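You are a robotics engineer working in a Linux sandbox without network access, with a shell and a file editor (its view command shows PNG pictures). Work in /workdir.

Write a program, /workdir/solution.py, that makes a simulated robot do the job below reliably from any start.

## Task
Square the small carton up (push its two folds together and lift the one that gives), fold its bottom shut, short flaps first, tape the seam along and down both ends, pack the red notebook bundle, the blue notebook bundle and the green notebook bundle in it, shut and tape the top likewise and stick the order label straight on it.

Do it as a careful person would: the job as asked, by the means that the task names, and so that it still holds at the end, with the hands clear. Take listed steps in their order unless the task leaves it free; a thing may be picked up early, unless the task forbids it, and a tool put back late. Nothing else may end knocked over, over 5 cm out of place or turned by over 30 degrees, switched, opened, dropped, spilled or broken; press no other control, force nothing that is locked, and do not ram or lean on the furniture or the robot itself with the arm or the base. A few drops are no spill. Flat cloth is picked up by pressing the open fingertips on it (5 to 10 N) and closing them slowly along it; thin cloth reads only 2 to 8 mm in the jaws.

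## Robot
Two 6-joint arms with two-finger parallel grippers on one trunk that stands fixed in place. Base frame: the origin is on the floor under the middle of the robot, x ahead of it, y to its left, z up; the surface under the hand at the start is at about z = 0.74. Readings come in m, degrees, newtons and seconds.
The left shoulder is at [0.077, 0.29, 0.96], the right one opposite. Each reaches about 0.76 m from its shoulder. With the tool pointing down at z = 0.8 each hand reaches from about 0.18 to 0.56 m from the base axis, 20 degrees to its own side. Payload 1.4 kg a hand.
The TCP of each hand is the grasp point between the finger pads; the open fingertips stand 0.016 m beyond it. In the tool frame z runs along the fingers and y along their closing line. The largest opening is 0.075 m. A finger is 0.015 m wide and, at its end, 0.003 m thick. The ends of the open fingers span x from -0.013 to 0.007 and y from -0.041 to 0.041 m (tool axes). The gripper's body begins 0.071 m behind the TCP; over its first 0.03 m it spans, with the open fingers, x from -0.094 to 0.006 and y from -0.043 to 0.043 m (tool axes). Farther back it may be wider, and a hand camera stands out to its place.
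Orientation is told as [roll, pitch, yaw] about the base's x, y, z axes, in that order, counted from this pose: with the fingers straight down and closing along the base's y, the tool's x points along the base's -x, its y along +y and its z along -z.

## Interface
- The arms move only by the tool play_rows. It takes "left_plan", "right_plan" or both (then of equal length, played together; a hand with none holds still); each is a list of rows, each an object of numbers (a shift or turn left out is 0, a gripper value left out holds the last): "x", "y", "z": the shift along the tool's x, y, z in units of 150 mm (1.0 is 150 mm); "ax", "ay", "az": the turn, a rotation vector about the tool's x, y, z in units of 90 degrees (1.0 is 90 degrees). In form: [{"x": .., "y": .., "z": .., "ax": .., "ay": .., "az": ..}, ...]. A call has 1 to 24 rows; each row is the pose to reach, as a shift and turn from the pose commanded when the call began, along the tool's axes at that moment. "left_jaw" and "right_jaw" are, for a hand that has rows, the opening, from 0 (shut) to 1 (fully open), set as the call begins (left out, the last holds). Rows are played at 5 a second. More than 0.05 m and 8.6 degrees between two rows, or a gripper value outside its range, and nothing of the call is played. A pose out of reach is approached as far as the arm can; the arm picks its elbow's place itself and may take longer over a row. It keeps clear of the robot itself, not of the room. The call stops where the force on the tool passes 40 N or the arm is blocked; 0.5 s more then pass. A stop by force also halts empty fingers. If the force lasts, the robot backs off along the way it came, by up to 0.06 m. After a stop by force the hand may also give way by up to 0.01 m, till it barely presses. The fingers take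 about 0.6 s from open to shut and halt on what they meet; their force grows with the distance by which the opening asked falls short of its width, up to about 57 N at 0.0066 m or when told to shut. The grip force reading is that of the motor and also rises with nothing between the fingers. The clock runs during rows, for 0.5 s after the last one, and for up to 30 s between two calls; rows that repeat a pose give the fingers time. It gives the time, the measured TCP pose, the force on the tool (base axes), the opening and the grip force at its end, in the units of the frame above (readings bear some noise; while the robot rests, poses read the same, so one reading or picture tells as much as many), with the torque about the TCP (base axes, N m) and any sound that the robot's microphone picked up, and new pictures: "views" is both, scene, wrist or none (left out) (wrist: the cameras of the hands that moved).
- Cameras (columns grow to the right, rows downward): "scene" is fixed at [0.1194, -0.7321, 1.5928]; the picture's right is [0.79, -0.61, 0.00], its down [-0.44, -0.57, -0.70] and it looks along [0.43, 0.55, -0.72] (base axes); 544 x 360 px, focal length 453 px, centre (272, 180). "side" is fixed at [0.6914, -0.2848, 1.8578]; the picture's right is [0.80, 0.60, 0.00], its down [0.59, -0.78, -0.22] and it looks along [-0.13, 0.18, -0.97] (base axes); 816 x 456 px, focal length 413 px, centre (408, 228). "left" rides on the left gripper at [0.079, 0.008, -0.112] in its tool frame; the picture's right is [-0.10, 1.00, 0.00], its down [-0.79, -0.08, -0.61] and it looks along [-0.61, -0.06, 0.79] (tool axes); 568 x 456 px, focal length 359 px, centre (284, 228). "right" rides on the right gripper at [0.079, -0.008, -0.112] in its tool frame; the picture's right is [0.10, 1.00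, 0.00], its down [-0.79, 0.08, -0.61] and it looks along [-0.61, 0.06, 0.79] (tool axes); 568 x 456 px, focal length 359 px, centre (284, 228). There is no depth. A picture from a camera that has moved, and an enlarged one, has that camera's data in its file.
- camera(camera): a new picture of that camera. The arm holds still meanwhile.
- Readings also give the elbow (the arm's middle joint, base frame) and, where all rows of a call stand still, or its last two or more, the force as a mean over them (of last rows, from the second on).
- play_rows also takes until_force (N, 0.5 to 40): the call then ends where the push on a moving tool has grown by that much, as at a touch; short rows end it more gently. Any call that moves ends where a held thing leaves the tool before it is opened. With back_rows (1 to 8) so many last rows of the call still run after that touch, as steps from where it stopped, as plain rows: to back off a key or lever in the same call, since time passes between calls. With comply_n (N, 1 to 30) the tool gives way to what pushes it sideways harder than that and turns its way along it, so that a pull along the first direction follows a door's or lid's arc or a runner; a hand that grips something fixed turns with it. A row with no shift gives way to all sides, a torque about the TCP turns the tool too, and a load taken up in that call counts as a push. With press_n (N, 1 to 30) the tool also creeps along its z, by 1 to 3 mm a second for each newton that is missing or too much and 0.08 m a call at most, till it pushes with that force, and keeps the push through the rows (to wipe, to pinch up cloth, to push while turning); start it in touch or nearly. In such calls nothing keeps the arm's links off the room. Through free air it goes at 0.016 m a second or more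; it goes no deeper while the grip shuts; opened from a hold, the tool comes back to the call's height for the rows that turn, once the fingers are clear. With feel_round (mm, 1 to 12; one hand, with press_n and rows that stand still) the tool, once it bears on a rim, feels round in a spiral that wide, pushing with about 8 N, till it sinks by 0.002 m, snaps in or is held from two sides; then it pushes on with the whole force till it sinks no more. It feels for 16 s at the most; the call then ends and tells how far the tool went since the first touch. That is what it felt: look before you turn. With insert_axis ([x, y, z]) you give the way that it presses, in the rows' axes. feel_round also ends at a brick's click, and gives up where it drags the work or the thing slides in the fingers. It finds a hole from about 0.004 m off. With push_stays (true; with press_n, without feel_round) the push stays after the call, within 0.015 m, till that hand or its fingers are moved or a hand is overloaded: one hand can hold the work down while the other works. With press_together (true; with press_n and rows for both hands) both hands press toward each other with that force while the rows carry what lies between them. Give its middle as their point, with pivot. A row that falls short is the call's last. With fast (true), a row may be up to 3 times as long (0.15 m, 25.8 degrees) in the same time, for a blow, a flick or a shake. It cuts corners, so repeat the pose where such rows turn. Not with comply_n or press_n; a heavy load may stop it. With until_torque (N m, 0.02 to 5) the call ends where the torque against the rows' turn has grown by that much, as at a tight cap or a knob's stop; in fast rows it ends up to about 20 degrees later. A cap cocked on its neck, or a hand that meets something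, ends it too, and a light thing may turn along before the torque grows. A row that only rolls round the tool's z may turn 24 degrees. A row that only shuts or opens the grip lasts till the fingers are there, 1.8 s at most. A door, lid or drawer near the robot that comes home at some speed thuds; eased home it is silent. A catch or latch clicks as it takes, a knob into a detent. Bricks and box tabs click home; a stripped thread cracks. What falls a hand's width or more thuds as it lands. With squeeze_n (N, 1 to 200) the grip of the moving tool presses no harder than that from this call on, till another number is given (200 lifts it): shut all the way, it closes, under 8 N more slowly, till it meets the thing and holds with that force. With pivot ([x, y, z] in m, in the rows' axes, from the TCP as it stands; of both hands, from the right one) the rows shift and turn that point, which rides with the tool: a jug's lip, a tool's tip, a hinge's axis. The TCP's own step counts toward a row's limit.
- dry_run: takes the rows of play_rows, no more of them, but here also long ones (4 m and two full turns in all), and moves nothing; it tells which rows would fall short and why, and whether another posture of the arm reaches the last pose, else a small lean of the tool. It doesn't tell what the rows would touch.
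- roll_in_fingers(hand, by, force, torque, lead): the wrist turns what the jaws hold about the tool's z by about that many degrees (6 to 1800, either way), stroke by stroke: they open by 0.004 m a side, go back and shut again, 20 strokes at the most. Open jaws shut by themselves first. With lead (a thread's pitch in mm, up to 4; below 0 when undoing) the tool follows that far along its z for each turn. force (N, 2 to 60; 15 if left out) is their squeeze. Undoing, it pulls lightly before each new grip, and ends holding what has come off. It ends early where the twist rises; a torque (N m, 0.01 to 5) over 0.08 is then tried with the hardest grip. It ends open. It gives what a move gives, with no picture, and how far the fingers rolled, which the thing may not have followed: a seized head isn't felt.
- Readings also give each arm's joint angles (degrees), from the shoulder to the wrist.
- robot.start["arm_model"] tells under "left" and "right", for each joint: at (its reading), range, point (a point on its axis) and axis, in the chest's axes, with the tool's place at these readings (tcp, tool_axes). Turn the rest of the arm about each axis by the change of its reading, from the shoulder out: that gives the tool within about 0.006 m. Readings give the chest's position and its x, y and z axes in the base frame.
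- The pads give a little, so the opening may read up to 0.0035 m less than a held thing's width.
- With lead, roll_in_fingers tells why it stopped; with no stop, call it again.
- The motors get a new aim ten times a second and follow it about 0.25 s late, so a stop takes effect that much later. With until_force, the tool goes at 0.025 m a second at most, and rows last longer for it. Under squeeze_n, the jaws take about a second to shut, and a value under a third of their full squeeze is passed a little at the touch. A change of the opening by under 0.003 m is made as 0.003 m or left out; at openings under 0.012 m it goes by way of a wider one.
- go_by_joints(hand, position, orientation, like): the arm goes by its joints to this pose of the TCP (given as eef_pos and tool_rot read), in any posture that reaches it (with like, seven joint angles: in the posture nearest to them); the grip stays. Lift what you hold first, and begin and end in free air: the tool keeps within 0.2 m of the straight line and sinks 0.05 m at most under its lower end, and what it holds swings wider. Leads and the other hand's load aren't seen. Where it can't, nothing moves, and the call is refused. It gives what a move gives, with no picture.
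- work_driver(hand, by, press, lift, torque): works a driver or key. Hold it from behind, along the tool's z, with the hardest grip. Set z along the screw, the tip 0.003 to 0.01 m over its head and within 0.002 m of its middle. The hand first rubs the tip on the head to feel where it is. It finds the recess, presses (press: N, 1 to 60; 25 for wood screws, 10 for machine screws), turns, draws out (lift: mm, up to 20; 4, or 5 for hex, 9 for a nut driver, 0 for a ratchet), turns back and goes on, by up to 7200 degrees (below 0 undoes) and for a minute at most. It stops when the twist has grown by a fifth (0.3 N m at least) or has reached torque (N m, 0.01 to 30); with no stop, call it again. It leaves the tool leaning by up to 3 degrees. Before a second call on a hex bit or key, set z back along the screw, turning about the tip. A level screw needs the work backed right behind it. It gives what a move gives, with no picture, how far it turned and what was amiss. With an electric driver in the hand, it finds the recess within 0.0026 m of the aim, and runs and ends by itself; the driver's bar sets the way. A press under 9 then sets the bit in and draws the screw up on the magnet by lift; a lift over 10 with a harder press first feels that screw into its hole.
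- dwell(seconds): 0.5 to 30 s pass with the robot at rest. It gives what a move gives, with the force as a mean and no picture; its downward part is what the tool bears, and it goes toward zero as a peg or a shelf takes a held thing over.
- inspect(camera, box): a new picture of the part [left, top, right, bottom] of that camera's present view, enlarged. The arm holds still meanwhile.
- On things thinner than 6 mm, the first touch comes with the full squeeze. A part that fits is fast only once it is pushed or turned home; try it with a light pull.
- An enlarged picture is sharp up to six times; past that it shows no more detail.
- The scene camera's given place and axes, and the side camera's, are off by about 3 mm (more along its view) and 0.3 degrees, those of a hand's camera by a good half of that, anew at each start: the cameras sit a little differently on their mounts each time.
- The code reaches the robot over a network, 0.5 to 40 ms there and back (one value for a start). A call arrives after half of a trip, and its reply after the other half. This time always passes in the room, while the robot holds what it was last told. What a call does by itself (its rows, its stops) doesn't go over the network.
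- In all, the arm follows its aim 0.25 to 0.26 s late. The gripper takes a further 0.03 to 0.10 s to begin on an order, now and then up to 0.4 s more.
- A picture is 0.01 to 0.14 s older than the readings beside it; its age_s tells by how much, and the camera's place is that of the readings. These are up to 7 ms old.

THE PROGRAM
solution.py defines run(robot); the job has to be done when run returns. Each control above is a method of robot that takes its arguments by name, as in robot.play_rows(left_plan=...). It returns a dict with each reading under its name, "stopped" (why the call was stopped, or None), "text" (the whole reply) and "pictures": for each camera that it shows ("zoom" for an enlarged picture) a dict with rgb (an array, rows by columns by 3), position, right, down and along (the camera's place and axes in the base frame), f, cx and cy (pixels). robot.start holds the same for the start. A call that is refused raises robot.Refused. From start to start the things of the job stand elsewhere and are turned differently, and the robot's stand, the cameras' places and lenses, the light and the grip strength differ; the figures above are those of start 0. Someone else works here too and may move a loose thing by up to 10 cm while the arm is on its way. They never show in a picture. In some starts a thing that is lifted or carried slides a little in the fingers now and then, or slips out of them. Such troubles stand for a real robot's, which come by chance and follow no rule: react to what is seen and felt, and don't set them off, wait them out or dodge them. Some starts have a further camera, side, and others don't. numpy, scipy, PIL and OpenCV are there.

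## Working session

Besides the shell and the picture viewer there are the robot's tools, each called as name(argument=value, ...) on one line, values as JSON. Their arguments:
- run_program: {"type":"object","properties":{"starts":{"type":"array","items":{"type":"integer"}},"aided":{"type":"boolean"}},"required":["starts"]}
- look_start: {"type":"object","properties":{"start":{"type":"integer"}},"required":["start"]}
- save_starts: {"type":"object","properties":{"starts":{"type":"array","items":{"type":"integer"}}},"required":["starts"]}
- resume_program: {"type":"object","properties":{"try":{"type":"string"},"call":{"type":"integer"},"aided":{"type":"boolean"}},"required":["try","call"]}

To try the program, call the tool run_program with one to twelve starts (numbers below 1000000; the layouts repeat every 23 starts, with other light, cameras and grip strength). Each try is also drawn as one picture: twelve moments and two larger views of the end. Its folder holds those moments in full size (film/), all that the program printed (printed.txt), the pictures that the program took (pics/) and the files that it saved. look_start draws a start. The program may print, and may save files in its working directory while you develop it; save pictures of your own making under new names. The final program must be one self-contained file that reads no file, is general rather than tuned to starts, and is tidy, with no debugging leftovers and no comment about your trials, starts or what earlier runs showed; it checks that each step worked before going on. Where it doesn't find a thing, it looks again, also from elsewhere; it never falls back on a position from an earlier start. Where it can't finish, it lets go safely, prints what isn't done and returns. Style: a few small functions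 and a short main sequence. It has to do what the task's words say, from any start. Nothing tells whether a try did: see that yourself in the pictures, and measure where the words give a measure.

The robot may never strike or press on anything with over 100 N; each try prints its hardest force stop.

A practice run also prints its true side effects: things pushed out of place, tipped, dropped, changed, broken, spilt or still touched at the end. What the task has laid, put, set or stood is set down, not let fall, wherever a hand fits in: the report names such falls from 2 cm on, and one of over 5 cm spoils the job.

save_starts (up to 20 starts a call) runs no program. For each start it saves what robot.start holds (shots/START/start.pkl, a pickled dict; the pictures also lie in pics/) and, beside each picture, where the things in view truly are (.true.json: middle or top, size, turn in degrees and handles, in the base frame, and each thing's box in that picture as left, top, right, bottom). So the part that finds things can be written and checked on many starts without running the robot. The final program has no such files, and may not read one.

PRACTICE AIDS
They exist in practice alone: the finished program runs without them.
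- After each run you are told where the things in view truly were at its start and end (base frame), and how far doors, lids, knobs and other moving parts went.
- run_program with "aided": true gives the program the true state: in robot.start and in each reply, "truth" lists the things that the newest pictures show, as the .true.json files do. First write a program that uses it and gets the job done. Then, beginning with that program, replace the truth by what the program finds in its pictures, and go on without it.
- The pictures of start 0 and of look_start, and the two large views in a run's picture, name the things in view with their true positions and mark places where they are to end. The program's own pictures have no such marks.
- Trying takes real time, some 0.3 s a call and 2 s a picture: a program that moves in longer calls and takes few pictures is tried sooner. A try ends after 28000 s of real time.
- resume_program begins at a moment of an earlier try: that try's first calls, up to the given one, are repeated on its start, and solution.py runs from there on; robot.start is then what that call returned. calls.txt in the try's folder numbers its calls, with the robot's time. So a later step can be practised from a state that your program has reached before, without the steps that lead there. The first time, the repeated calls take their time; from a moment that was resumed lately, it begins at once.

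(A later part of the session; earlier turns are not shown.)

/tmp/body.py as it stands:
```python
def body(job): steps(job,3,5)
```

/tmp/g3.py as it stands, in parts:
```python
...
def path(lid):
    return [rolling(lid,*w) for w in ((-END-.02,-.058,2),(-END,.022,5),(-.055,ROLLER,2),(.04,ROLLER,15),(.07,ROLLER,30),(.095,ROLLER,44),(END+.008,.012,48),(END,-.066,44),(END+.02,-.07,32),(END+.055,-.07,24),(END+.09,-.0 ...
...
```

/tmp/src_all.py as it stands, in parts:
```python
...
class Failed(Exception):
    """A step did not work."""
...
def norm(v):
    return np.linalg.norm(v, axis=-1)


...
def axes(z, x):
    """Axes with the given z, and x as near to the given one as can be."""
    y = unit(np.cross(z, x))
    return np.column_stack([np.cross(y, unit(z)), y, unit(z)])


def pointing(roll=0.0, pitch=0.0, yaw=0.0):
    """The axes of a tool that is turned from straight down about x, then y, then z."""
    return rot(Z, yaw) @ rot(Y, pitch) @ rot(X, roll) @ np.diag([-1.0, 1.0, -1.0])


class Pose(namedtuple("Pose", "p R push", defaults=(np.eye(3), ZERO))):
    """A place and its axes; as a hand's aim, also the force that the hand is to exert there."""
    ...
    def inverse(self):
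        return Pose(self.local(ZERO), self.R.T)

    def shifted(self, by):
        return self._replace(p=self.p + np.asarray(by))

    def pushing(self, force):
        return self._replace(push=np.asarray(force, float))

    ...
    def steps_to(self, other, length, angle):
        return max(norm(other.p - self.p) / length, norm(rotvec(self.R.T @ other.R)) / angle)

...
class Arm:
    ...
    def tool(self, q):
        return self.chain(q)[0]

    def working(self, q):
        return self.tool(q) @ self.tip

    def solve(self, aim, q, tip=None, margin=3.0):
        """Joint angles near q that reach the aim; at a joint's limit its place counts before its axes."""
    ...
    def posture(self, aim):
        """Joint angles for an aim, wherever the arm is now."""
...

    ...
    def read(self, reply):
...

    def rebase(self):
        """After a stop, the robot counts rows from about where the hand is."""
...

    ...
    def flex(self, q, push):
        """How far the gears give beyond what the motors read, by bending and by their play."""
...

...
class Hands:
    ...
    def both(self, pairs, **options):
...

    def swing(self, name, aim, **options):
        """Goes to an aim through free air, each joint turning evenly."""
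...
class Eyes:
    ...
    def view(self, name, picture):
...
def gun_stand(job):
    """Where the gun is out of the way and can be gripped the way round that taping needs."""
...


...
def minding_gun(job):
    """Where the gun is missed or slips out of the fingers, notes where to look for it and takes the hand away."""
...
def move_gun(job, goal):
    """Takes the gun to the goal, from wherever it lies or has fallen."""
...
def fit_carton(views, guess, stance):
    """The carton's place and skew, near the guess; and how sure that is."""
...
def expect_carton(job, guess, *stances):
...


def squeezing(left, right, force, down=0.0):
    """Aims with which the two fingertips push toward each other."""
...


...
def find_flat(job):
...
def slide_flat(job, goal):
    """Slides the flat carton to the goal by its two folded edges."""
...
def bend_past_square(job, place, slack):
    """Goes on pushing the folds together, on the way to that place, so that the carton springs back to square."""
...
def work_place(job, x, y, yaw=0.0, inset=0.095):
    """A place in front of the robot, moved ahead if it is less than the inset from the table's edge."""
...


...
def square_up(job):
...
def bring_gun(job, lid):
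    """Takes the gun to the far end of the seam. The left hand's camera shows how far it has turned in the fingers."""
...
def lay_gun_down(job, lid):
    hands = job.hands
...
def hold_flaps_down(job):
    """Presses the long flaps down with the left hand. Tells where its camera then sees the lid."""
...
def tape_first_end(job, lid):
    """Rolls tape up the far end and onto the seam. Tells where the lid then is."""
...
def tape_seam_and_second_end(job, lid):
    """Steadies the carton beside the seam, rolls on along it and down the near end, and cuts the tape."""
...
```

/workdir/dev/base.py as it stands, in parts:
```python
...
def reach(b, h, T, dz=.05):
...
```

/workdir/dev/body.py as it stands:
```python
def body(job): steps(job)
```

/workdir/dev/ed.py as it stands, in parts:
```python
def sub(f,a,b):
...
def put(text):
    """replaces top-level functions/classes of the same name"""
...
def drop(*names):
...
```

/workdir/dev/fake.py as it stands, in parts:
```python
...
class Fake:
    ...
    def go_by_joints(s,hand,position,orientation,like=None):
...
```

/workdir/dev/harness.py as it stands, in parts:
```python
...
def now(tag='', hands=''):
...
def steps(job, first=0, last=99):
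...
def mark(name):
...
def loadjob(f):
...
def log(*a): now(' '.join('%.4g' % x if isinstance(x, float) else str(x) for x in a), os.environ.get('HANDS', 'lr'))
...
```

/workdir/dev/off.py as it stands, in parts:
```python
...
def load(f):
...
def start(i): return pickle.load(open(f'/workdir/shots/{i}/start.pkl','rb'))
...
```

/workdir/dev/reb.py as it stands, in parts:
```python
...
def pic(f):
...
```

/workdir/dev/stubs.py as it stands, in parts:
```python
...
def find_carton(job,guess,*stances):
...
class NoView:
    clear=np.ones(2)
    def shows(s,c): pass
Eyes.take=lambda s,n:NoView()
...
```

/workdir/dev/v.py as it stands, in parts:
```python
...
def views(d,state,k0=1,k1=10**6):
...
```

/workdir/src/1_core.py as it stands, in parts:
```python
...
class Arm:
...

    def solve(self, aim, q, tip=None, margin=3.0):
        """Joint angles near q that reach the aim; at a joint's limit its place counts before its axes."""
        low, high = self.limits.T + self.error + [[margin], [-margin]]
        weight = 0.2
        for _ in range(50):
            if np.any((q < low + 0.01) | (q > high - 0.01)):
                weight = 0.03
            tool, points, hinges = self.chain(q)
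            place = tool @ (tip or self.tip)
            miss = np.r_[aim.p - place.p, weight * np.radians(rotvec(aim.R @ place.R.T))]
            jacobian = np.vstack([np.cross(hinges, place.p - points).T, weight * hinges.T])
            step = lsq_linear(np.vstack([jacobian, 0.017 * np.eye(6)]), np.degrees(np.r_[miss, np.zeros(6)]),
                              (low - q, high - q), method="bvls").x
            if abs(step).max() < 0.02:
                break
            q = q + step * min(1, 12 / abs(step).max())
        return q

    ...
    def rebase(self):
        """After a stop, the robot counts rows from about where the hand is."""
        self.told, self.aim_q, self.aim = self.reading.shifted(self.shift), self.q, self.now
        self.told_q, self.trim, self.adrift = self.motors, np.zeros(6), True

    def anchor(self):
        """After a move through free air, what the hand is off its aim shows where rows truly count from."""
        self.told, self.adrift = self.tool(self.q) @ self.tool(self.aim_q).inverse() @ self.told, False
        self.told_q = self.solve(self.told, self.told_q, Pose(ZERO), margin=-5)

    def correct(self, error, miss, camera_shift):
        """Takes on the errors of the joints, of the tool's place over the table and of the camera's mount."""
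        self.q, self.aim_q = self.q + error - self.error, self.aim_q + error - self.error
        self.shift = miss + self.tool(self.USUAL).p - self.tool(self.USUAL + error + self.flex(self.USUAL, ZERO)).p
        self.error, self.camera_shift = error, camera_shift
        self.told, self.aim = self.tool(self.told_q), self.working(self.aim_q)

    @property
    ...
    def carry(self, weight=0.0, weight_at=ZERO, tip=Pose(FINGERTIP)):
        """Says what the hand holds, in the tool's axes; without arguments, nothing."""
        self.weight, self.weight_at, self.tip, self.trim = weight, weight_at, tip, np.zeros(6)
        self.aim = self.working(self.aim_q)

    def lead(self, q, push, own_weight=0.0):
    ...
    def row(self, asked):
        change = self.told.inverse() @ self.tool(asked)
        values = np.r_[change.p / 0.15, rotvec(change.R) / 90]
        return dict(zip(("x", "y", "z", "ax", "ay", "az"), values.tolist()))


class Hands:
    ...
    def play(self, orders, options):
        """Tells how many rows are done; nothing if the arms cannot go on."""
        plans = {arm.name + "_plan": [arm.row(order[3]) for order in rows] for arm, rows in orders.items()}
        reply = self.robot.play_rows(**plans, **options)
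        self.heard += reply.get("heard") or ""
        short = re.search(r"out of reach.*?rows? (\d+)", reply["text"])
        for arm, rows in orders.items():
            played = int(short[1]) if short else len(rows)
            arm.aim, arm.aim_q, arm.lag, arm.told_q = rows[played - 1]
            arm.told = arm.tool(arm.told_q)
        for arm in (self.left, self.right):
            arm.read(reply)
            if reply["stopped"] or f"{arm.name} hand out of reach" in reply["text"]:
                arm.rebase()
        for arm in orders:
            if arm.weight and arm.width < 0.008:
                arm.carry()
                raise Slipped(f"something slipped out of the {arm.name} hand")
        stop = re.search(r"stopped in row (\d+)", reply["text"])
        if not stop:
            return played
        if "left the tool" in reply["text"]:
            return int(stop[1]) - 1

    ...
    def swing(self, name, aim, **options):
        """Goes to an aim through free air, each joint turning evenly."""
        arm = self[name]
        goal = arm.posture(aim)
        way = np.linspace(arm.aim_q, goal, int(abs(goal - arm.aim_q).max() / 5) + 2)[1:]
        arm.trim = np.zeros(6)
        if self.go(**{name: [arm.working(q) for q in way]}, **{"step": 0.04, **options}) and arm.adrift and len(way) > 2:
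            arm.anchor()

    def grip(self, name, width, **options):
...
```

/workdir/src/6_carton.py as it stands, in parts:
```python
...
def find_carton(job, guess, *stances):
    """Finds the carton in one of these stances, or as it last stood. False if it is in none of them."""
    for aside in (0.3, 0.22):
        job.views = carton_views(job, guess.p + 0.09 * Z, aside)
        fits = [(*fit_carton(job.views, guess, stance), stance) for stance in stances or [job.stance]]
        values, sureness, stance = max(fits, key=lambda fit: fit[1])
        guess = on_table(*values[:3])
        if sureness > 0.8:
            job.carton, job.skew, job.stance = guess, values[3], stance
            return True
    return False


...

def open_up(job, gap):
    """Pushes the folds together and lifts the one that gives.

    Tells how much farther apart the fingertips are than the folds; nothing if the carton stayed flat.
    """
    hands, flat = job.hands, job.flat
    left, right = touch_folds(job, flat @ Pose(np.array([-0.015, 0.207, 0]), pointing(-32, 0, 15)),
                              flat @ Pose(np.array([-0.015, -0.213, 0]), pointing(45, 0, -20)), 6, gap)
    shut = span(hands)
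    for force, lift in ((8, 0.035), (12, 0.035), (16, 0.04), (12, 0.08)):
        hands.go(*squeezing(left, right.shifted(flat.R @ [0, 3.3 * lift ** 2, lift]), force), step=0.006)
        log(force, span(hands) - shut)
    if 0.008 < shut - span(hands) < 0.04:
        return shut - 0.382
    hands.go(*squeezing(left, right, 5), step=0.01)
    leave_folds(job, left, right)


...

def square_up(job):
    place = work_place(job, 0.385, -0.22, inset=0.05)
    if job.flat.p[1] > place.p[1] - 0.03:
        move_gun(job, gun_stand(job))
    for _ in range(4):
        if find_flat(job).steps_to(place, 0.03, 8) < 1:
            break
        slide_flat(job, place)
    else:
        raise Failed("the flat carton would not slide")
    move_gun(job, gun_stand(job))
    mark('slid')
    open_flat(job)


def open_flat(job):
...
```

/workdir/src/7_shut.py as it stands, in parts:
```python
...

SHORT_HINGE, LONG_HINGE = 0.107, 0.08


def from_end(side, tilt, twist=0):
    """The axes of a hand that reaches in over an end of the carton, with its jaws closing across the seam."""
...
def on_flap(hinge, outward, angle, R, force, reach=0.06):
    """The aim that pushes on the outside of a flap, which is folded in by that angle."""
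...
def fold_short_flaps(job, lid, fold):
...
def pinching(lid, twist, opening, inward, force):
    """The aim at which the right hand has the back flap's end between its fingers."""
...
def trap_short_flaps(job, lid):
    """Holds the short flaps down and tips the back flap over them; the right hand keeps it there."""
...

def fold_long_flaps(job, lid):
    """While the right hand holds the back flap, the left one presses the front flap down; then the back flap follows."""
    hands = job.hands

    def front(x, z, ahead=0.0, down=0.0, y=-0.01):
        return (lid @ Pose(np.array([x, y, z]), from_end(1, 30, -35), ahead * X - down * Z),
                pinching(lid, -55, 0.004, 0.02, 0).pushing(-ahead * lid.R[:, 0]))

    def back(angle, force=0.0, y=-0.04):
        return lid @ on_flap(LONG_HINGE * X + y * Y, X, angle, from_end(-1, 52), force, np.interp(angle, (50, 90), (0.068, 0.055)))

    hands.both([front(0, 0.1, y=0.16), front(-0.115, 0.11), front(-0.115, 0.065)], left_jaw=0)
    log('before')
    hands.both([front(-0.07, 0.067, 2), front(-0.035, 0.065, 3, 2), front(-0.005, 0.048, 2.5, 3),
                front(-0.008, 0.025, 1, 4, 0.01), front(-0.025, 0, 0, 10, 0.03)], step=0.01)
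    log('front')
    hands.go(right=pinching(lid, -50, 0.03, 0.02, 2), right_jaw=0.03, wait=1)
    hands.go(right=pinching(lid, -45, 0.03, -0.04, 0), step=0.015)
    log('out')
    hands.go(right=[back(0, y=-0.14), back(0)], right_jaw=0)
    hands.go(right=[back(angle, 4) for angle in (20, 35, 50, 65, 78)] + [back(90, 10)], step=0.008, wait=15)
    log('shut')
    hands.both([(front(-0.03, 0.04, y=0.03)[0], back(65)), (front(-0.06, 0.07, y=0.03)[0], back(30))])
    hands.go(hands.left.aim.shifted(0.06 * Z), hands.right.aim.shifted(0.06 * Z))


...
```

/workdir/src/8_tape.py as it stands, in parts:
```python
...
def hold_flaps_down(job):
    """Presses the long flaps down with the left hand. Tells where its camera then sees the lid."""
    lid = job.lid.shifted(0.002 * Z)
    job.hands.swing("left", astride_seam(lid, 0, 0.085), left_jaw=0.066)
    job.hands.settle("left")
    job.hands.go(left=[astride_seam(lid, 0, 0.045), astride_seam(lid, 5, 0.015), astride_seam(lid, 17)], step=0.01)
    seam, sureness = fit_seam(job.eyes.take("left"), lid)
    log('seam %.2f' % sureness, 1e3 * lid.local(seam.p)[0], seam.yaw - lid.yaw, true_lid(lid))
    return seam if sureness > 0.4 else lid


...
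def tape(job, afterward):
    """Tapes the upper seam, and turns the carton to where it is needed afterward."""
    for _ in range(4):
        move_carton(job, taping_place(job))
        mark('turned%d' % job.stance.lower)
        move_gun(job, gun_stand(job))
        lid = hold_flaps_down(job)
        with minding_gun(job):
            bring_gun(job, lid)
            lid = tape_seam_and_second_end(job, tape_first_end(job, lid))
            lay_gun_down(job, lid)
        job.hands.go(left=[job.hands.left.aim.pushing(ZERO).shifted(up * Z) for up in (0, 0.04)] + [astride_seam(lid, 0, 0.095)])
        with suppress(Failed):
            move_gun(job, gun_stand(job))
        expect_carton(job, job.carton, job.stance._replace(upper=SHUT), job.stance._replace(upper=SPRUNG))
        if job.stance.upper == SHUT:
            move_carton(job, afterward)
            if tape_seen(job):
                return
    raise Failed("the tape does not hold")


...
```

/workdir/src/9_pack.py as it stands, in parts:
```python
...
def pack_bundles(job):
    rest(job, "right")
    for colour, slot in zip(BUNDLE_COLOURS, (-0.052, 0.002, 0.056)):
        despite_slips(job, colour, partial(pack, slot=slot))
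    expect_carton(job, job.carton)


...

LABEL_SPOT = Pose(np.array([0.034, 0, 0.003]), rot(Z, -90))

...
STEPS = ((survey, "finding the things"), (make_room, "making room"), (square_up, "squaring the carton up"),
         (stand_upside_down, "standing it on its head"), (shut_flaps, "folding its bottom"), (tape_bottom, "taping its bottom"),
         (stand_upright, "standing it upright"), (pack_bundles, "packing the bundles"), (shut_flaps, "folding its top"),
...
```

```bash
cd /workdir && cp -r src dev/src_093 && cat dev/ed.py dev/v.py && python3 - <<'E'
import sys; sys.path.insert(0,'dev')
from ed import *
sub(1,'''        self.told, self.aim_q, self.aim = self.reading.shifted(self.shift), self.q, self.now
        self.told_q, self.trim, self.adrift = self.motors, np.zeros(6), True

    def anchor(self):
        """After a move through free air, what the hand is off its aim shows where rows truly count from."""
        self.told, self.adrift = self.tool(self.q) @ self.tool(self.aim_q).inverse() @ self.told, False
        self.told_q = self.solve(self.told, self.told_q, Pose(ZERO), margin=-5)
''','''        self.told_q, self.aim_q, self.aim = self.motors, self.q, self.now
        self.trim, self.adrift = np.zeros(6), True
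''')
sub(1,'''        self.told, self.aim = self.tool(self.told_q), self.working(self.aim_q)
''','''        self.aim = self.working(self.aim_q)
''')
sub(1,'change = self.told.inverse() @','change = self.tool(self.told_q).inverse() @')
sub(1,'''    def solve(self, aim, q, tip=None, margin=3.0):''','''    def solve(self, aim, q):''')
sub(1,'[[margin], [-margin]]','[[3], [-3]]')
sub(1,'tool @ (tip or self.tip)','tool @ self.tip')
sub(1,'''            arm.told = arm.tool(arm.told_q)
        for arm in (self.left, self.right):
            arm.read(reply)
            if reply["stopped"] or f"{arm.name} hand out of reach" in reply["text"]:
                arm.rebase()
''','''            arm.adrift |= bool(short)
        for arm in (self.left, self.right):
            arm.read(reply)
            if reply["stopped"]:
                arm.rebase()
            elif re.search(arm.name + " hand out of reach.*would meet", reply["text"]):
                arm.told_q = arm.told_q + arm.q - arm.aim_q
''')
sub(1,''' and arm.adrift and len(way) > 2:
            arm.anchor()
''',''' and arm.adrift:
            self.anchor(arm)

    def anchor(self, arm):
        """Tells the robot outright where a hand in free air is to be, so that its rows count from there again."""
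        told = arm.tool(arm.told_q)
        angles = Rotation.from_matrix(told.R @ pointing()).as_euler("xyz", degrees=True)
        with suppress(self.robot.Refused):
            arm.read(self.robot.go_by_joints(hand=arm.name, position=(told.p - arm.shift).tolist(), orientation=angles.tolist(),
                                             like=np.insert(arm.told_q, 2, 0).tolist()))
            arm.adrift = False
''')
sub(6,'''        hands.go(*squeezing(left, right.shifted(flat.R @ [0, 3.3 * lift ** 2, lift]), force), step=0.006)
''','''        backing, lifting = squeezing(left, right.shifted(flat.R @ [0, 3.3 * lift ** 2, lift]), force)
        hands.go(backing.pushing(backing.push * (X + Y) - 2 * Z), lifting, step=0.006)
''')
sub(6,'''    for aside in (0.3, 0.22):
        job.views = carton_views''','''    for aside, enough in ((0.3, 0.8), (0.22, 0.72)):
        job.views = carton_views''')
sub(6,'if sureness > 0.8:','if sureness > enough:')
sub(9,'[0.034, 0, 0.003]','[0.03, 0, 0.003]')
sub(9,'''    expect_carton(job, job.carton)
    if not label_seen''','''    find_carton(job, job.carton)
    if not label_seen''')
E
grep -n "\.told\b" src/*.py dev/harness.py dev/b.py dev/stubs.py; cat dev/b.py; grep -h "^seam" runs/09[0-4]*/log.txt | awk '{print $2}' | sort | tr '\n' ' '
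```

```text
def sub(f,a,b):
    import glob; f=glob.glob('/workdir/src/%s_*.py'%f)[0] if str(f).isdigit() else '/workdir/'+f
    s=open(f).read(); assert s.count(a)==1,(f,a,s.count(a)); open(f,'w').write(s.replace(a,b))
def put(text):
    """replaces top-level functions/classes of the same name"""
    import glob,re
    for blk in re.split(r'\n\n\n(?=def |class )',text.strip('\n')):
        name=re.match(r'(?:def|class) (\w+)',blk).group(1); hit=0
        for f in glob.glob('/workdir/src/*.py'):
            s=open(f).read(); m=re.search(r'^(?:def|class) %s\b.*?(?=\n\n\n|\n?\Z)'%name,s,re.S|re.M)
            if m: open(f,'w').write(s[:m.start()]+blk+s[m.end():]); hit=1; last=(f,blk)
        if not hit:
            s=open(last[0]).read(); open(last[0],'w').write(s.replace(last[1],last[1]+'\n\n\n'+blk)); last=(last[0],blk)
def drop(*names):
    import glob,re
    for f in glob.glob('/workdir/src/*.py'):
        s=open(f).read()
        for name in names: s=re.sub(r'\n\n\n(?:def|class) %s\b.*?(?=\n\n\n|\n?\Z)'%name,'',s,flags=re.S)
        open(f,'w').write(s)
"""views of a run as the program had them: views(dir, state, first call, last call)"""
import sys; sys.path.insert(0,'/workdir/dev')
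from lib import *
from reb import pic
def views(d,state,k0=1,k1=10**6):
    d='/workdir/runs/'+d; job=loadjob(d+'/state_%s.pkl'%state if '/' not in state else state); H=pickle.load(open(d+'/hist.pkl','rb')); out=[]
    num=lambda f:int(f.split('/')[-1].split('_')[0]); F=[f for f in sorted(glob.glob(d+'/pics/*.png'),key=num) if num(f)]
    tm=dict(zip(map(num,F[::-1]),[float(l.split()[1]) for l in open(d+'/calls.txt') if l[0].isdigit() and ('camera' in l or 'inspect' in l)][::-1]))
    for f in F:
        k,name=f.split('/')[-1][:-4].split('_'); k=int(k)
        if not k0<=k<=k1: continue
        p=pic(f)
        if name=='zoom': name=min(job.eyes.fixed,key=lambda c:norm(np.subtract(job.eyes.fixed[c]['position'],p['position'])))
        h=[h for h in H if h[0]<=tm[k]+.05 and 'left_width' in h[3]][-1]
        for a in SIDE: job.hands[a].aim=job.hands[a].aim.pushing(ZERO); job.hands[a].read(h[3])
        v=job.eyes.view(name,p); v.rgb=p['rgb']; v.k=k; v.t=tm[k]; v.stack=h[1]; v.T={}
        for g in H:
            if g[0]<=tm[k]+.05: v.T.update({t['name']:t for t in g[2]})
        out.append(v)
    return job,out
def over(v,parts,col=(0,255,0),im=None):
    im=v.rgb.copy() if im is None else im
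    for p in parts: cv2.polylines(im,[cv2.convexHull(np.int32(v.pixels(p)))],True,col)
    return im
def tgun(t):
    def mk(x,R): return Pose(np.array(t['centre'])+x[:3],rot(x[3:],57.3)@R)@Pose(-np.array([-.137,.06,0]))
    def res(x,R):
        P=mk(x,R); a=P.R[:,0]; h=abs(P.R[2])@[.307,.125,.058]
        return np.r_[x[:3]*1e3,(P.at([-.23,.0435,0])-t['handles'][0])*1e3,np.degrees(np.arccos(np.clip(P.R[2,2],-1,1)))-t['tilt'],57*(a[1]*cos(t['yaw'])-a[0]*sin(t['yaw'])),(h-np.ptp(t['foot_top_z']))*500 if 'foot_top_z' in t else 0,1e3*min(0,P.at(GUN_ROLL)[:,2].min()-.737)]
    S=[(least_squares(res,np.r_[0,0,0,.01,.01,.01],args=(R,),x_scale=[.001]*3+[.1]*3),R) for R in [rot(Z,t['yaw'])@rot(Y,np.degrees(np.arcsin(unit(np.subtract(t['handles'][0],t['centre']))[2])))@rot(X,a*np.clip(t['tilt'],3,177)) for a in (1,-1)]]
    s,R=min(S,key=lambda s:s[0].cost); return mk(s.x,R)
"""b.py [run mark] < body : writes the dev solution.py and runs the kinematic stand-in (env START, V, NOFAKE)"""
import sys,glob,pickle,os,subprocess
res=None; st=os.environ.get('START','2')
if len(sys.argv)>1:
    d=glob.glob('/workdir/runs/'+sys.argv[1]+('*' if '_' not in sys.argv[1] else ''))[0]; st=d.split('start')[1]; res=d+'/state_%s.pkl'%(sys.argv[2] if len(sys.argv)>2 else 'end')
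    t=pickle.load(open(res,'rb'))[0]; L=[l.split() for l in open(d+'/calls.txt') if l[0].isdigit()]
    print('resume',os.path.basename(d),[l[0] for l in L if float(l[1])<=t+.15][-1])
src=''.join(open(f).read() for f in sorted(glob.glob('/workdir/src/*.py')))
open('/workdir/solution.py','w').write(src+open('/workdir/dev/harness.py').read()+'RESUME = %r\n'%res+sys.stdin.read())
if not os.environ.get('NOFAKE'): subprocess.run(['python3','/workdir/dev/fake2.py',str(int(st)%23)])
0.04 0.05 0.06 0.07 0.08 0.10 0.14 0.21 0.21 0.22 0.24 0.25 0.27 0.38 0.50 0.51 0.95 0.95 0.96 0.96 0.96 0.96 0.96 0.96 0.96 0.96 0.96 0.97 0.97 0.97 0.97 0.97 0.97 0.97 0.98 0.98 0.98 0.98 0.98 0.98 0.98 0.98 0.98 0.98 0.98 0.99 0.99 0.99 0.99 0.99 
```

```bash
cd /workdir && for d in runs/09[0-4]_*; do [ -f $d/log.txt ] && echo ${d#runs/} $(grep -h "^seam" $d/log.txt | awk '{print $2}'); done; cat dev/reb.py | head -20; cat dev/fake2.py; cat > /tmp/tf.py <<'E'
import sys; sys.path.insert(0,'/workdir/dev')
from v import *
from reb import pic
def blind(d,ref,state,ks):
    job=loadjob('/workdir/runs/%s/state_%s.pkl'%(ref,state)); V=[]
    for k in ks:
        f=glob.glob('/workdir/runs/%s/pics/%03d_*.png'%(d,k))[0]; p=pic(f); name=f[:-4].split('_')[-1]
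        if name=='zoom': name=min(job.eyes.fixed,key=lambda c:norm(np.subtract(job.eyes.fixed[c]['position'],p['position'])))
        else:
            a=job.hands[name]; m=MOUNT[name]; a.reading=Pose(np.array(p['position']),axes(p['along'],p['right']))@m.inverse()
            a.motors=a.posture(a.reading.shifted(a.shift)@a.tip); a.q=a.motors+a.error+a.flex(a.motors,ZERO)
        V.append(job.eyes.view(name,p))
    return job,V
def test(job,V,lower):
    return ['%.3f'%fit_carton(V,job.carton,Stance(u,lower))[1] for u in ((51,90,51,90),(51,90,25,90),(25,90,51,90),(0,50,0,50))]
from multiprocessing import Pool
def one(d):
    out=[]
    for st,lower in (('5',0),('9',90)):
        job,V=views(d,st); t=pickle.load(open('/workdir/runs/%s/state_%s.pkl'%(d,st),'rb'))[0]
        V=[v for v in V if 'shut_flaps' in v.stack and abs(v.t-t)<20]; out.append((len(V),test(job,V,lower)))
    return d,out
job,V=views('094_start206','9',1,40); MOUNT={v.camera:v.mount for v in V}
print('bad',test(*blind('093_start206','094_start206','9',(637,639,640,641)),90),test(*blind('093_start206','094_start206','9',(637,639,640)),90))
print('bad turned',test(*blind('093_start206','094_start206','turned90',(654,656,657,658)),90))
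for r in Pool(6).map(one,['094_start201','094_start202','094_start206','094_start207','090_start139','090_start135']): print(r)
E
nproc; time python3 /tmp/tf.py
```

```text
< truncated: earlier output is in /tmp/bash_jobs.1000/22312bd07506/stdout >
ows(s,**kw):
        for h in SIDE:
            c0=s.c[h]
            if h+'_jaw' in kw: assert h+'_plan' in kw and 0<=kw[h+'_jaw']<=1; s.w[h]=kw[h+'_jaw']*0.075
            for w in kw.get(h+'_plan',[]):
                c=c0@Pose(np.array([w[k] for k in 'xyz'])*0.15,rot(np.array([w['a'+k] for k in 'xyz']),90)); assert c.steps_to(s.c[h],.05,8.6)<1,'row too long'; s.c[h]=c
        s.t+=.5+.2*len(kw.get('left_plan') or kw['right_plan']); return s.rep()
    def camera(s,**k): return s.rep()
    inspect=dwell=camera
play=Hands.play
def checked(self,orders,options):
    F=self.robot.r; job=S['JOB']
    for rows in zip(*orders.values()):
        q={h:self[h].aim_q for h in SIDE}
        for arm,o in zip(orders,rows):
            q[arm.name]=o[1]; F.shown[arm.name]=o[1]-arm.error-arm.flex(o[1],o[0].push); a=norm(rotvec(arm.working(o[1]).R.T@o[0].R))
            if a>4: F.note('relaxed '+arm.name,a,o[1].round())
            a=abs(o[1]-arm.error+arm.lead(o[1],o[0].push)-np.clip(o[1]-arm.error+arm.lead(o[1],o[0].push),*arm.limits.T)).max()
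            if a>2: F.note('clipped '+arm.name,a,o[1].round())
        B={}
        for h in SIDE:
            k=type('K',(),{'chain':lambda _,q,a=self[h]:(lambda t,p,x:(t.p,t.R,p,x))(*a.chain(q))})(); w=options.get(h+'_jaw',F.w[h]/.075)*.075; B[h]=base.arm_balls(k,q[h],w)
            if self[h] in orders:
                g=base.box_gap(B[h],base.BODY).min()
                if g<.012: F.note('body '+h,-g*1e3)
                H=self[h].tool(q[h]).at(np.vstack([outline(p) for p in hand_parts(w)])); g=min(outside(H,block((0,.125),(y-.06,y+.06),(.89,1.0))).min() for y in (.3,-.3))
                if g<.015: F.note('armbase '+h,-g*1e3)
                g=(B[h][:,2]-B[h][:,3]).min()-.74
                if g<-.011: F.note('table '+h,-g*1e3)
                if (B[h][:,1]+B[h][:,3]).max()>.5: F.note('shelf',(B[h][:,1]+B[h][:,3]).max())
                for nm,(P,C) in (S['obstacles'](job) if 'obstacles' in S else {}).items():
                    g=(outside(P.local(B[h][:,:3]),C)-B[h][:,3]).min()
                    if g<.004 and not (self[h].weight or {'pick','set_down'}&{f.name for f in traceback.extract_stack()}): F.note(nm+' '+h,-g*1e3)
        stack={f.name for f in traceback.extract_stack()}
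        if norm(self.right.tip.p)>.1:
            G=self.right.working(q['right'])@Pose(GUN_ROLLER,TAPING_GRIP.R).inverse(); GB=np.c_[G.at(S['GUNB'][:,:3]),S['GUNB'][:,3]]
            g=base.ball_gap(GB,B['left'])
            if g<.015: F.note('gun left',-g*1e3)
            g=base.box_gap(GB,base.BODY).min()
            if g<.015: F.note('gun body',-g*1e3)
            g=G.at(np.vstack([GUN_ROLL,block((-0.06, 0.013), (-0.013, 0.035), (-0.029, 0.029)),GUN_HANDLE]))[:,2].min()-.74
            if g<.02: F.note('gun table',-g*1e3)
            if {'swing','bring_gun','lay_gun_down'}&stack: B['right']=np.vstack([B['right'],GB])
        if {'swing','bring_gun','lay_gun_down'}&stack and job.carton is not None and 'SHAPE' in S:
            for arm in orders:
                b=B[arm.name]; g=(outside(job.carton.local(b[:,:3]),S['SHAPE'])-b[:,3]).min()
                if g<.012: F.note('carton '+arm.name,-g*1e3)
        g=base.ball_gap(B['left'],B['right'])
        if g<.04: F.note("arms",-g*1e3)
    return play(self,orders,options)
Hands.play=checked
if os.path.exists('/workdir/dev/stubs.py'): exec(open('/workdir/dev/stubs.py').read(),S)
for n in sys.argv[1:]:
    F=Fake(int(n)); out=io.StringIO()
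    try:
        with contextlib.redirect_stdout(out): S['run'](F)
    except Exception as e: print('CRASH',repr(e),[(f.lineno,f.line[:80]) for f in traceback.extract_tb(e.__traceback__)][-3:])
    print('fake',n,'t=%.0f'%F.t,*[l for l in out.getvalue().split('\n') if os.environ.get('V') or 'FAILED' in l],sep='\n' if os.environ.get('V') else ' ')
    for k,v in F.warn.items(): print('   ',*k,'%.3g'%v[0],*v[1:])
2
bad ['0.886', '0.904', '0.862', '0.792'] ['0.909', '0.928', '0.881', '0.813']
bad turned ['0.911', '0.942', '0.905', '0.842']
Still running in the background as job /tmp/bash_jobs.1000/22312bd07506 (pid 4082).
```

```bash
cd /workdir && kill -- -$(cat /tmp/bash_jobs.1000/22312bd07506/pid); head -22 /tmp/bash_jobs.1000/22312bd07506/stdout | tr '\n' ';' | cut -c1-900; echo; sed -i 's/Pool(6).map/map/; /^print(.bad/d' /tmp/tf.py; timeout 500 python3 /tmp/tf.py; sed -n 1,22p dev/fake2.py | cut -c1-260
```

```text
090_start131 0.98 0.04 0.25 0.06;090_start135 0.95 0.96;090_start136 0.97 0.96;090_start137 0.97 0.08 0.96;090_start138 0.99 0.99;090_start139 0.98 0.51 0.50 0.38 0.97;090_start140 0.98 0.98;090_start141 0.98 0.98;091_start131;091_start137 0.97 0.22 0.96 0.21;091_start139 0.98 0.14 0.98 0.10;091_start142 0.97 0.07 0.98 0.05;091_start143 0.96 0.21 0.95;091_start144 0.97 0.27 0.98 0.24;092_start131 0.97;094_start201 0.98 0.99;094_start202 0.96 0.96;094_start206 0.99 0.99;094_start207 0.96 0.96;"""rebuilds views from a run's pictures""";import sys; sys.path.insert(0,'/workdir/dev');from lib import *;

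('094_start201', [(4, ['0.920', '0.875', '0.901', '0.774']), (4, ['0.955', '0.927', '0.938', '0.832'])])
('094_start202', [(4, ['0.925', '0.883', '0.917', '0.797']), (4, ['0.964', '0.940', '0.949', '0.846'])])
('094_start206', [(4, ['0.920', '0.876', '0.891', '0.779']), (4, ['0.958', '0.919', '0.938', '0.817'])])
('094_start207', [(4, ['0.929', '0.889', '0.918', '0.795']), (4, ['0.939', '0.917', '0.924', '0.813'])])
('090_start139', [(4, ['0.911', '0.868', '0.884', '0.769']), (4, ['0.939', '0.906', '0.918', '0.806'])])
('090_start135', [(4, ['0.923', '0.880', '0.901', '0.768']), (4, ['0.940', '0.917', '0.925', '0.819'])])
"""kinematic stand-in for the dev solution.py: fake2.py start..."""
import sys,os,io,contextlib,traceback; sys.path.insert(0,'/workdir/dev')
import lib, numpy as np
S={'__name__':'sol'}; exec(compile(open('/workdir/solution.py').read(),'/workdir/solution.py','exec'),S)
globals().update({k:v for k,v in S.items() if k!='__name__'})
import base
def edges(parts): return np.vstack([((p[:,None]*t+p[None]*(1-t)).reshape(-1,3)) for p in parts for t in (0,.25,.5)])
class Fake:
    class Refused(Exception): pass
    def __init__(s,n):
        s.n=n; s.start=lib.start(n); s.start['truth']=lib.truths(n); s.a={h:Arm(h,s.start) for h in SIDE}; s.q={h:s.a[h].q for h in SIDE}; s.c={h:s.a[h].reading for h in SIDE}; s.w={h:.075 for h in SIDE}; s.t=0; s.warn={}
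        if RESUME:
            j=loadjob(RESUME); s.q={h:j.hands[h].told_q for h in SIDE}; s.c={h:j.hands[h].told for h in SIDE}; s.w={h:j.hands[h].width for h in SIDE}; s.a={h:j.hands[h] for h in SIDE}
        s.shown=dict(s.q)
    def note(s,kind,v,extra=''):
        k=(kind,'>'.join(f.name for f in traceback.extract_stack() if 'solution' in f.filename and f.name not in ('run','body','go','play','both','<genexpr>','call','<listcomp>','swing','steps','despite_slips','carry_over','grip','settle')))
        ln=[f.lineno for f in traceback.extract_stack() if 'solution' in f.filename and f.name==k[1].split('>')[-1]]
        if k not in s.warn or v>s.warn[k][0]: s.warn[k]=(v,ln,extra)
    def rep(s):
        r={k:v for k,v in s.start.items() if k!='arm_model'}; r['time']=s.t; r['stopped']=None; r['text']=''
        for h in SIDE:
            c=s.a[h].tool(s.shown[h]); r[h+'_eef_pos']=list(c.p); r[h+'_tool_rot']=list(base.to_rpy(c.R)); r[h+'_joint angles']=list(np.insert(s.shown[h],2,0)); r[h+'_width']=s.w[h]
```

```bash
cd /workdir && python3 - <<'E'
import sys; sys.path.insert(0,'dev')
from ed import *
s=open('src/7_shut.py').read()
s=s[:s.index('def fold_long_flaps')]+'''def on_front_flap(lid, x, y, z, ahead=0.0, down=0.0):
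    return lid @ Pose(np.array([x, y, z]), from_end(1, 30, -35), ahead * X - down * Z)


def on_back_flap(lid, angle, force=0.0, y=-0.04):
    return lid @ on_flap(LONG_HINGE * X + y * Y, X, angle, from_end(-1, 52), force, np.interp(angle, (20, 90), (0.064, 0.053)))


def fold_front_flap(job, lid):
    """While the right hand holds the back flap, the left one presses the front flap down. Tells where the lid then is."""
    hands = job.hands

    def front(x, y, z, ahead=0.0, down=0.0):
        return on_front_flap(lid, x, y, z, ahead, down), pinching(lid, -55, 0.004, 0.02, 0).pushing(-ahead * lid.R[:, 0])

    hands.both([front(0, 0.16, 0.1), front(-0.115, -0.01, 0.11), front(-0.115, -0.01, 0.065)], left_jaw=0)
    log('before')
    hands.both([front(-0.07, -0.01, 0.067, 2), front(-0.035, -0.01, 0.065, 3, 2), front(-0.005, -0.01, 0.048, 2.5, 3),
                front(-0.008, 0.01, 0.025, 1, 4), front(-0.025, 0.03, 0, 0, 10)], step=0.01)
    log('front')
    slid = (hands.right.now.p - hands.right.aim.p) * (X + Y)
    hands.go(right=pinching(lid, -50, 0.03, 0.02, 2), right_jaw=0.03, wait=1)
    hands.go(right=pinching(lid, -45, 0.03, -0.04, 0), step=0.015)
    log('out')
    return lid.shifted(slid)


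def hold_front_flap(job, lid):
    """Presses the front flap down once more, and takes the right hand behind the back flap."""
    job.hands.swing("left", on_front_flap(lid, -0.06, 0.03, 0.13))
    job.hands.swing("right", on_back_flap(lid, 0, y=-0.14).shifted(0.08 * Z))
    job.hands.go(left=[on_front_flap(lid, -0.04, 0.03, 0.05), on_front_flap(lid, -0.025, 0.03, 0, 0, 10)], step=0.01)
    return lid


def fold_back_flap(job, lid):
    """While the left hand holds the front flap down, the right one presses the back flap down; then both let go."""
    hands, back = job.hands, partial(on_back_flap, lid)
    hands.go(right=[back(0, y=-0.14), back(0)], right_jaw=0)
    hands.go(right=[back(angle, 4) for angle in (20, 35, 50, 65, 78)] + [back(90, 10)], step=0.008, wait=15)
    log('shut')
    hands.both([(on_front_flap(lid, -0.03, 0.03, 0.04), back(65)), (on_front_flap(lid, -0.06, 0.03, 0.07), back(30))])
    hands.go(hands.left.aim.shifted(0.06 * Z), hands.right.aim.shifted(0.06 * Z))


def shut_flaps(job):
    """Folds the upper flaps, the short ones first. The long ones spring half way back till they are taped."""
    for _ in range(4):
        if job.stance.upper == BACK_FLAP_UP:
            lid = hold_front_flap(job, job.lid)
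        else:
            fold_short_flaps(job, job.lid, 93 if job.stance.lower else 112)
            trap_short_flaps(job, job.lid)
            lid = fold_front_flap(job, job.lid)
        fold_back_flap(job, lid)
        expect_carton(job, job.carton, *(job.stance._replace(upper=flaps) for flaps in (SPRUNG, BACK_FLAP_UP, LONG_FLAPS_UP)))
        if job.stance.upper == SPRUNG:
            return
    raise Failed("the flaps would not stay folded")
'''
open('src/7_shut.py','w').write(s)
sub(7,'''SHORT_HINGE, LONG_HINGE = 0.107, 0.08
''','''SHORT_HINGE, LONG_HINGE = 0.107, 0.08
BACK_FLAP_UP, LONG_FLAPS_UP = (50, 90, 25, 90), (0, 50, 0, 50)
''')
sub(8,'''Tells where its camera then sees the lid."""''','''Tells where the lid is, and whether it is shut."""''')
sub(8,'''    return seam if sureness > 0.4 else lid
''','''    return (seam, True) if sureness > 0.4 else (lid, job.stance.upper == SHUT)
''')
sub(8,'''        lid = hold_flaps_down(job)
        with minding_gun(job):
            bring_gun(job, lid)
            lid = tape_seam_and_second_end(job, tape_first_end(job, lid))
            lay_gun_down(job, lid)
''','''        lid, shut = hold_flaps_down(job)
        with minding_gun(job):
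            if shut:
                bring_gun(job, lid)
                lid = tape_seam_and_second_end(job, tape_first_end(job, lid))
                lay_gun_down(job, lid)
''')
put('''def square_up(job):
    place, opened = work_place(job, 0.385, -0.22, inset=0.05), work_place(job, 0.43, -0.24)
    if job.flat.p[1] > place.p[1] - 0.03:
        move_gun(job, gun_stand(job))
    move_flat(job, place)
    move_gun(job, gun_stand(job))
    mark('slid')
    for gap in (0.008, 0.005, 0.009, 0.0065, 0, 0.008):
        move_flat(job, place, 0.04)
        slack = open_up(job, gap)
        if slack is not None:
            bend_past_square(job, opened, slack)
            if find_carton(job, opened, Stance(OPEN, 0, lying=True)):
                return
    raise Failed("the carton would not open")''')
drop('open_flat')
sub(6,'''def open_up(job, gap):''','''def move_flat(job, goal, leeway=0.03):
    for _ in range(4):
        if find_flat(job).steps_to(goal, leeway, 270 * leeway) < 1:
            return
        slide_flat(job, goal)
    raise Failed("the flat carton would not slide")


def open_up(job, gap):''')
sub('dev/fake2.py','j.hands[h].told for','j.hands[h].tool(j.hands[h].told_q) for')
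sub('dev/fake2.py','inspect=dwell=camera','inspect=dwell=go_by_joints=camera')
sub('dev/stubs.py','''    clear=np.ones(2)
''','''    clear=np.ones(2,bool)
    def covered(s,c): return 0
''')
E
python3 dev/b.py < dev/body.py | cut -c1-150 | head -30
```

```text
fake 2 t=843
    relaxed right square_up>bend_past_square 6.22 [1217] [-37.  33.  70.  85.  47. -17.]
    relaxed right stand_upside_down>tip_over>roll_carton 8.26 [1245] [-16.  25.  75.  85.  57. -14.]
    relaxed right stand_upside_down>tip_over>expect_carton>carton_views>view_from_side>look 4.12 [524] [-16.  23.  76.  85.  58. -16.]
    relaxed right shut_flaps>fold_front_flap 4.64 [1431] [ -10.   18.  120.   22.    8. -115.]
    relaxed right tape_bottom>tape>move_carton>turn_carton 13.3 [1291] [ -6.  57.  24.  78.  30. -55.]
    relaxed right tape_bottom>tape>move_carton>turn_carton>expect_carton>carton_views>view_from_side>look 8.72 [524] [ -7.  56.  24.  80.  31. -55.]
    gun table tape_bottom>tape>bring_gun -17.5 [1503] 
    carton right tape_bottom>tape>bring_gun -8.9 [1503] 
    carton right tape_bottom>tape>lay_gun_down 19.3 [1536] 
    relaxed left tape_bottom>tape 5.97 [1667] [47. 50. 24. 69. 95.  8.]
    relaxed right stand_upright>tip_over>roll_carton 4.2 [1236] [-21.  57.  48.  85.  57. -23.]
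    relaxed left pack_bundles>pack 8.87 [1710] [  3.  31.  51.  85.  82. -59.]
    relaxed right tape_top>tape>move_carton>turn_carton 7.48 [1291] [ -6.  65.  24.  81.  31. -64.]
    gun table tape_top>tape>bring_gun -17.5 [1503] 
    carton right tape_top>tape>bring_gun -8.89 [1503] 
    carton right tape_top>tape>lay_gun_down 19.3 [1536] 
    feeder left label_carton>take_label>pinch_label 7.76 [1752] 
    feeder left label_carton>take_label -0.184 [1768] 
```

```bash
cd /workdir && cat > /tmp/body.py <<'E'
obf=on_back_flap; fbf=fold_back_flap
def fold_back_flap(job,lid):
    global on_back_flap
    bad=int(TAP.start['pictures']['scene']['f'])%4==0 and job.stance.upper==OPEN
    if bad: print('NOTE injected back flap')
    on_back_flap=(lambda lid,a,force=0.,y=-.04: obf(lid,min(a,30),0,y)) if bad else obf
    fbf(job,lid); on_back_flap=obf
def body(job): steps(job)
E
NOFAKE=1 python3 dev/b.py < /tmp/body.py
```

```text
(no output)
```

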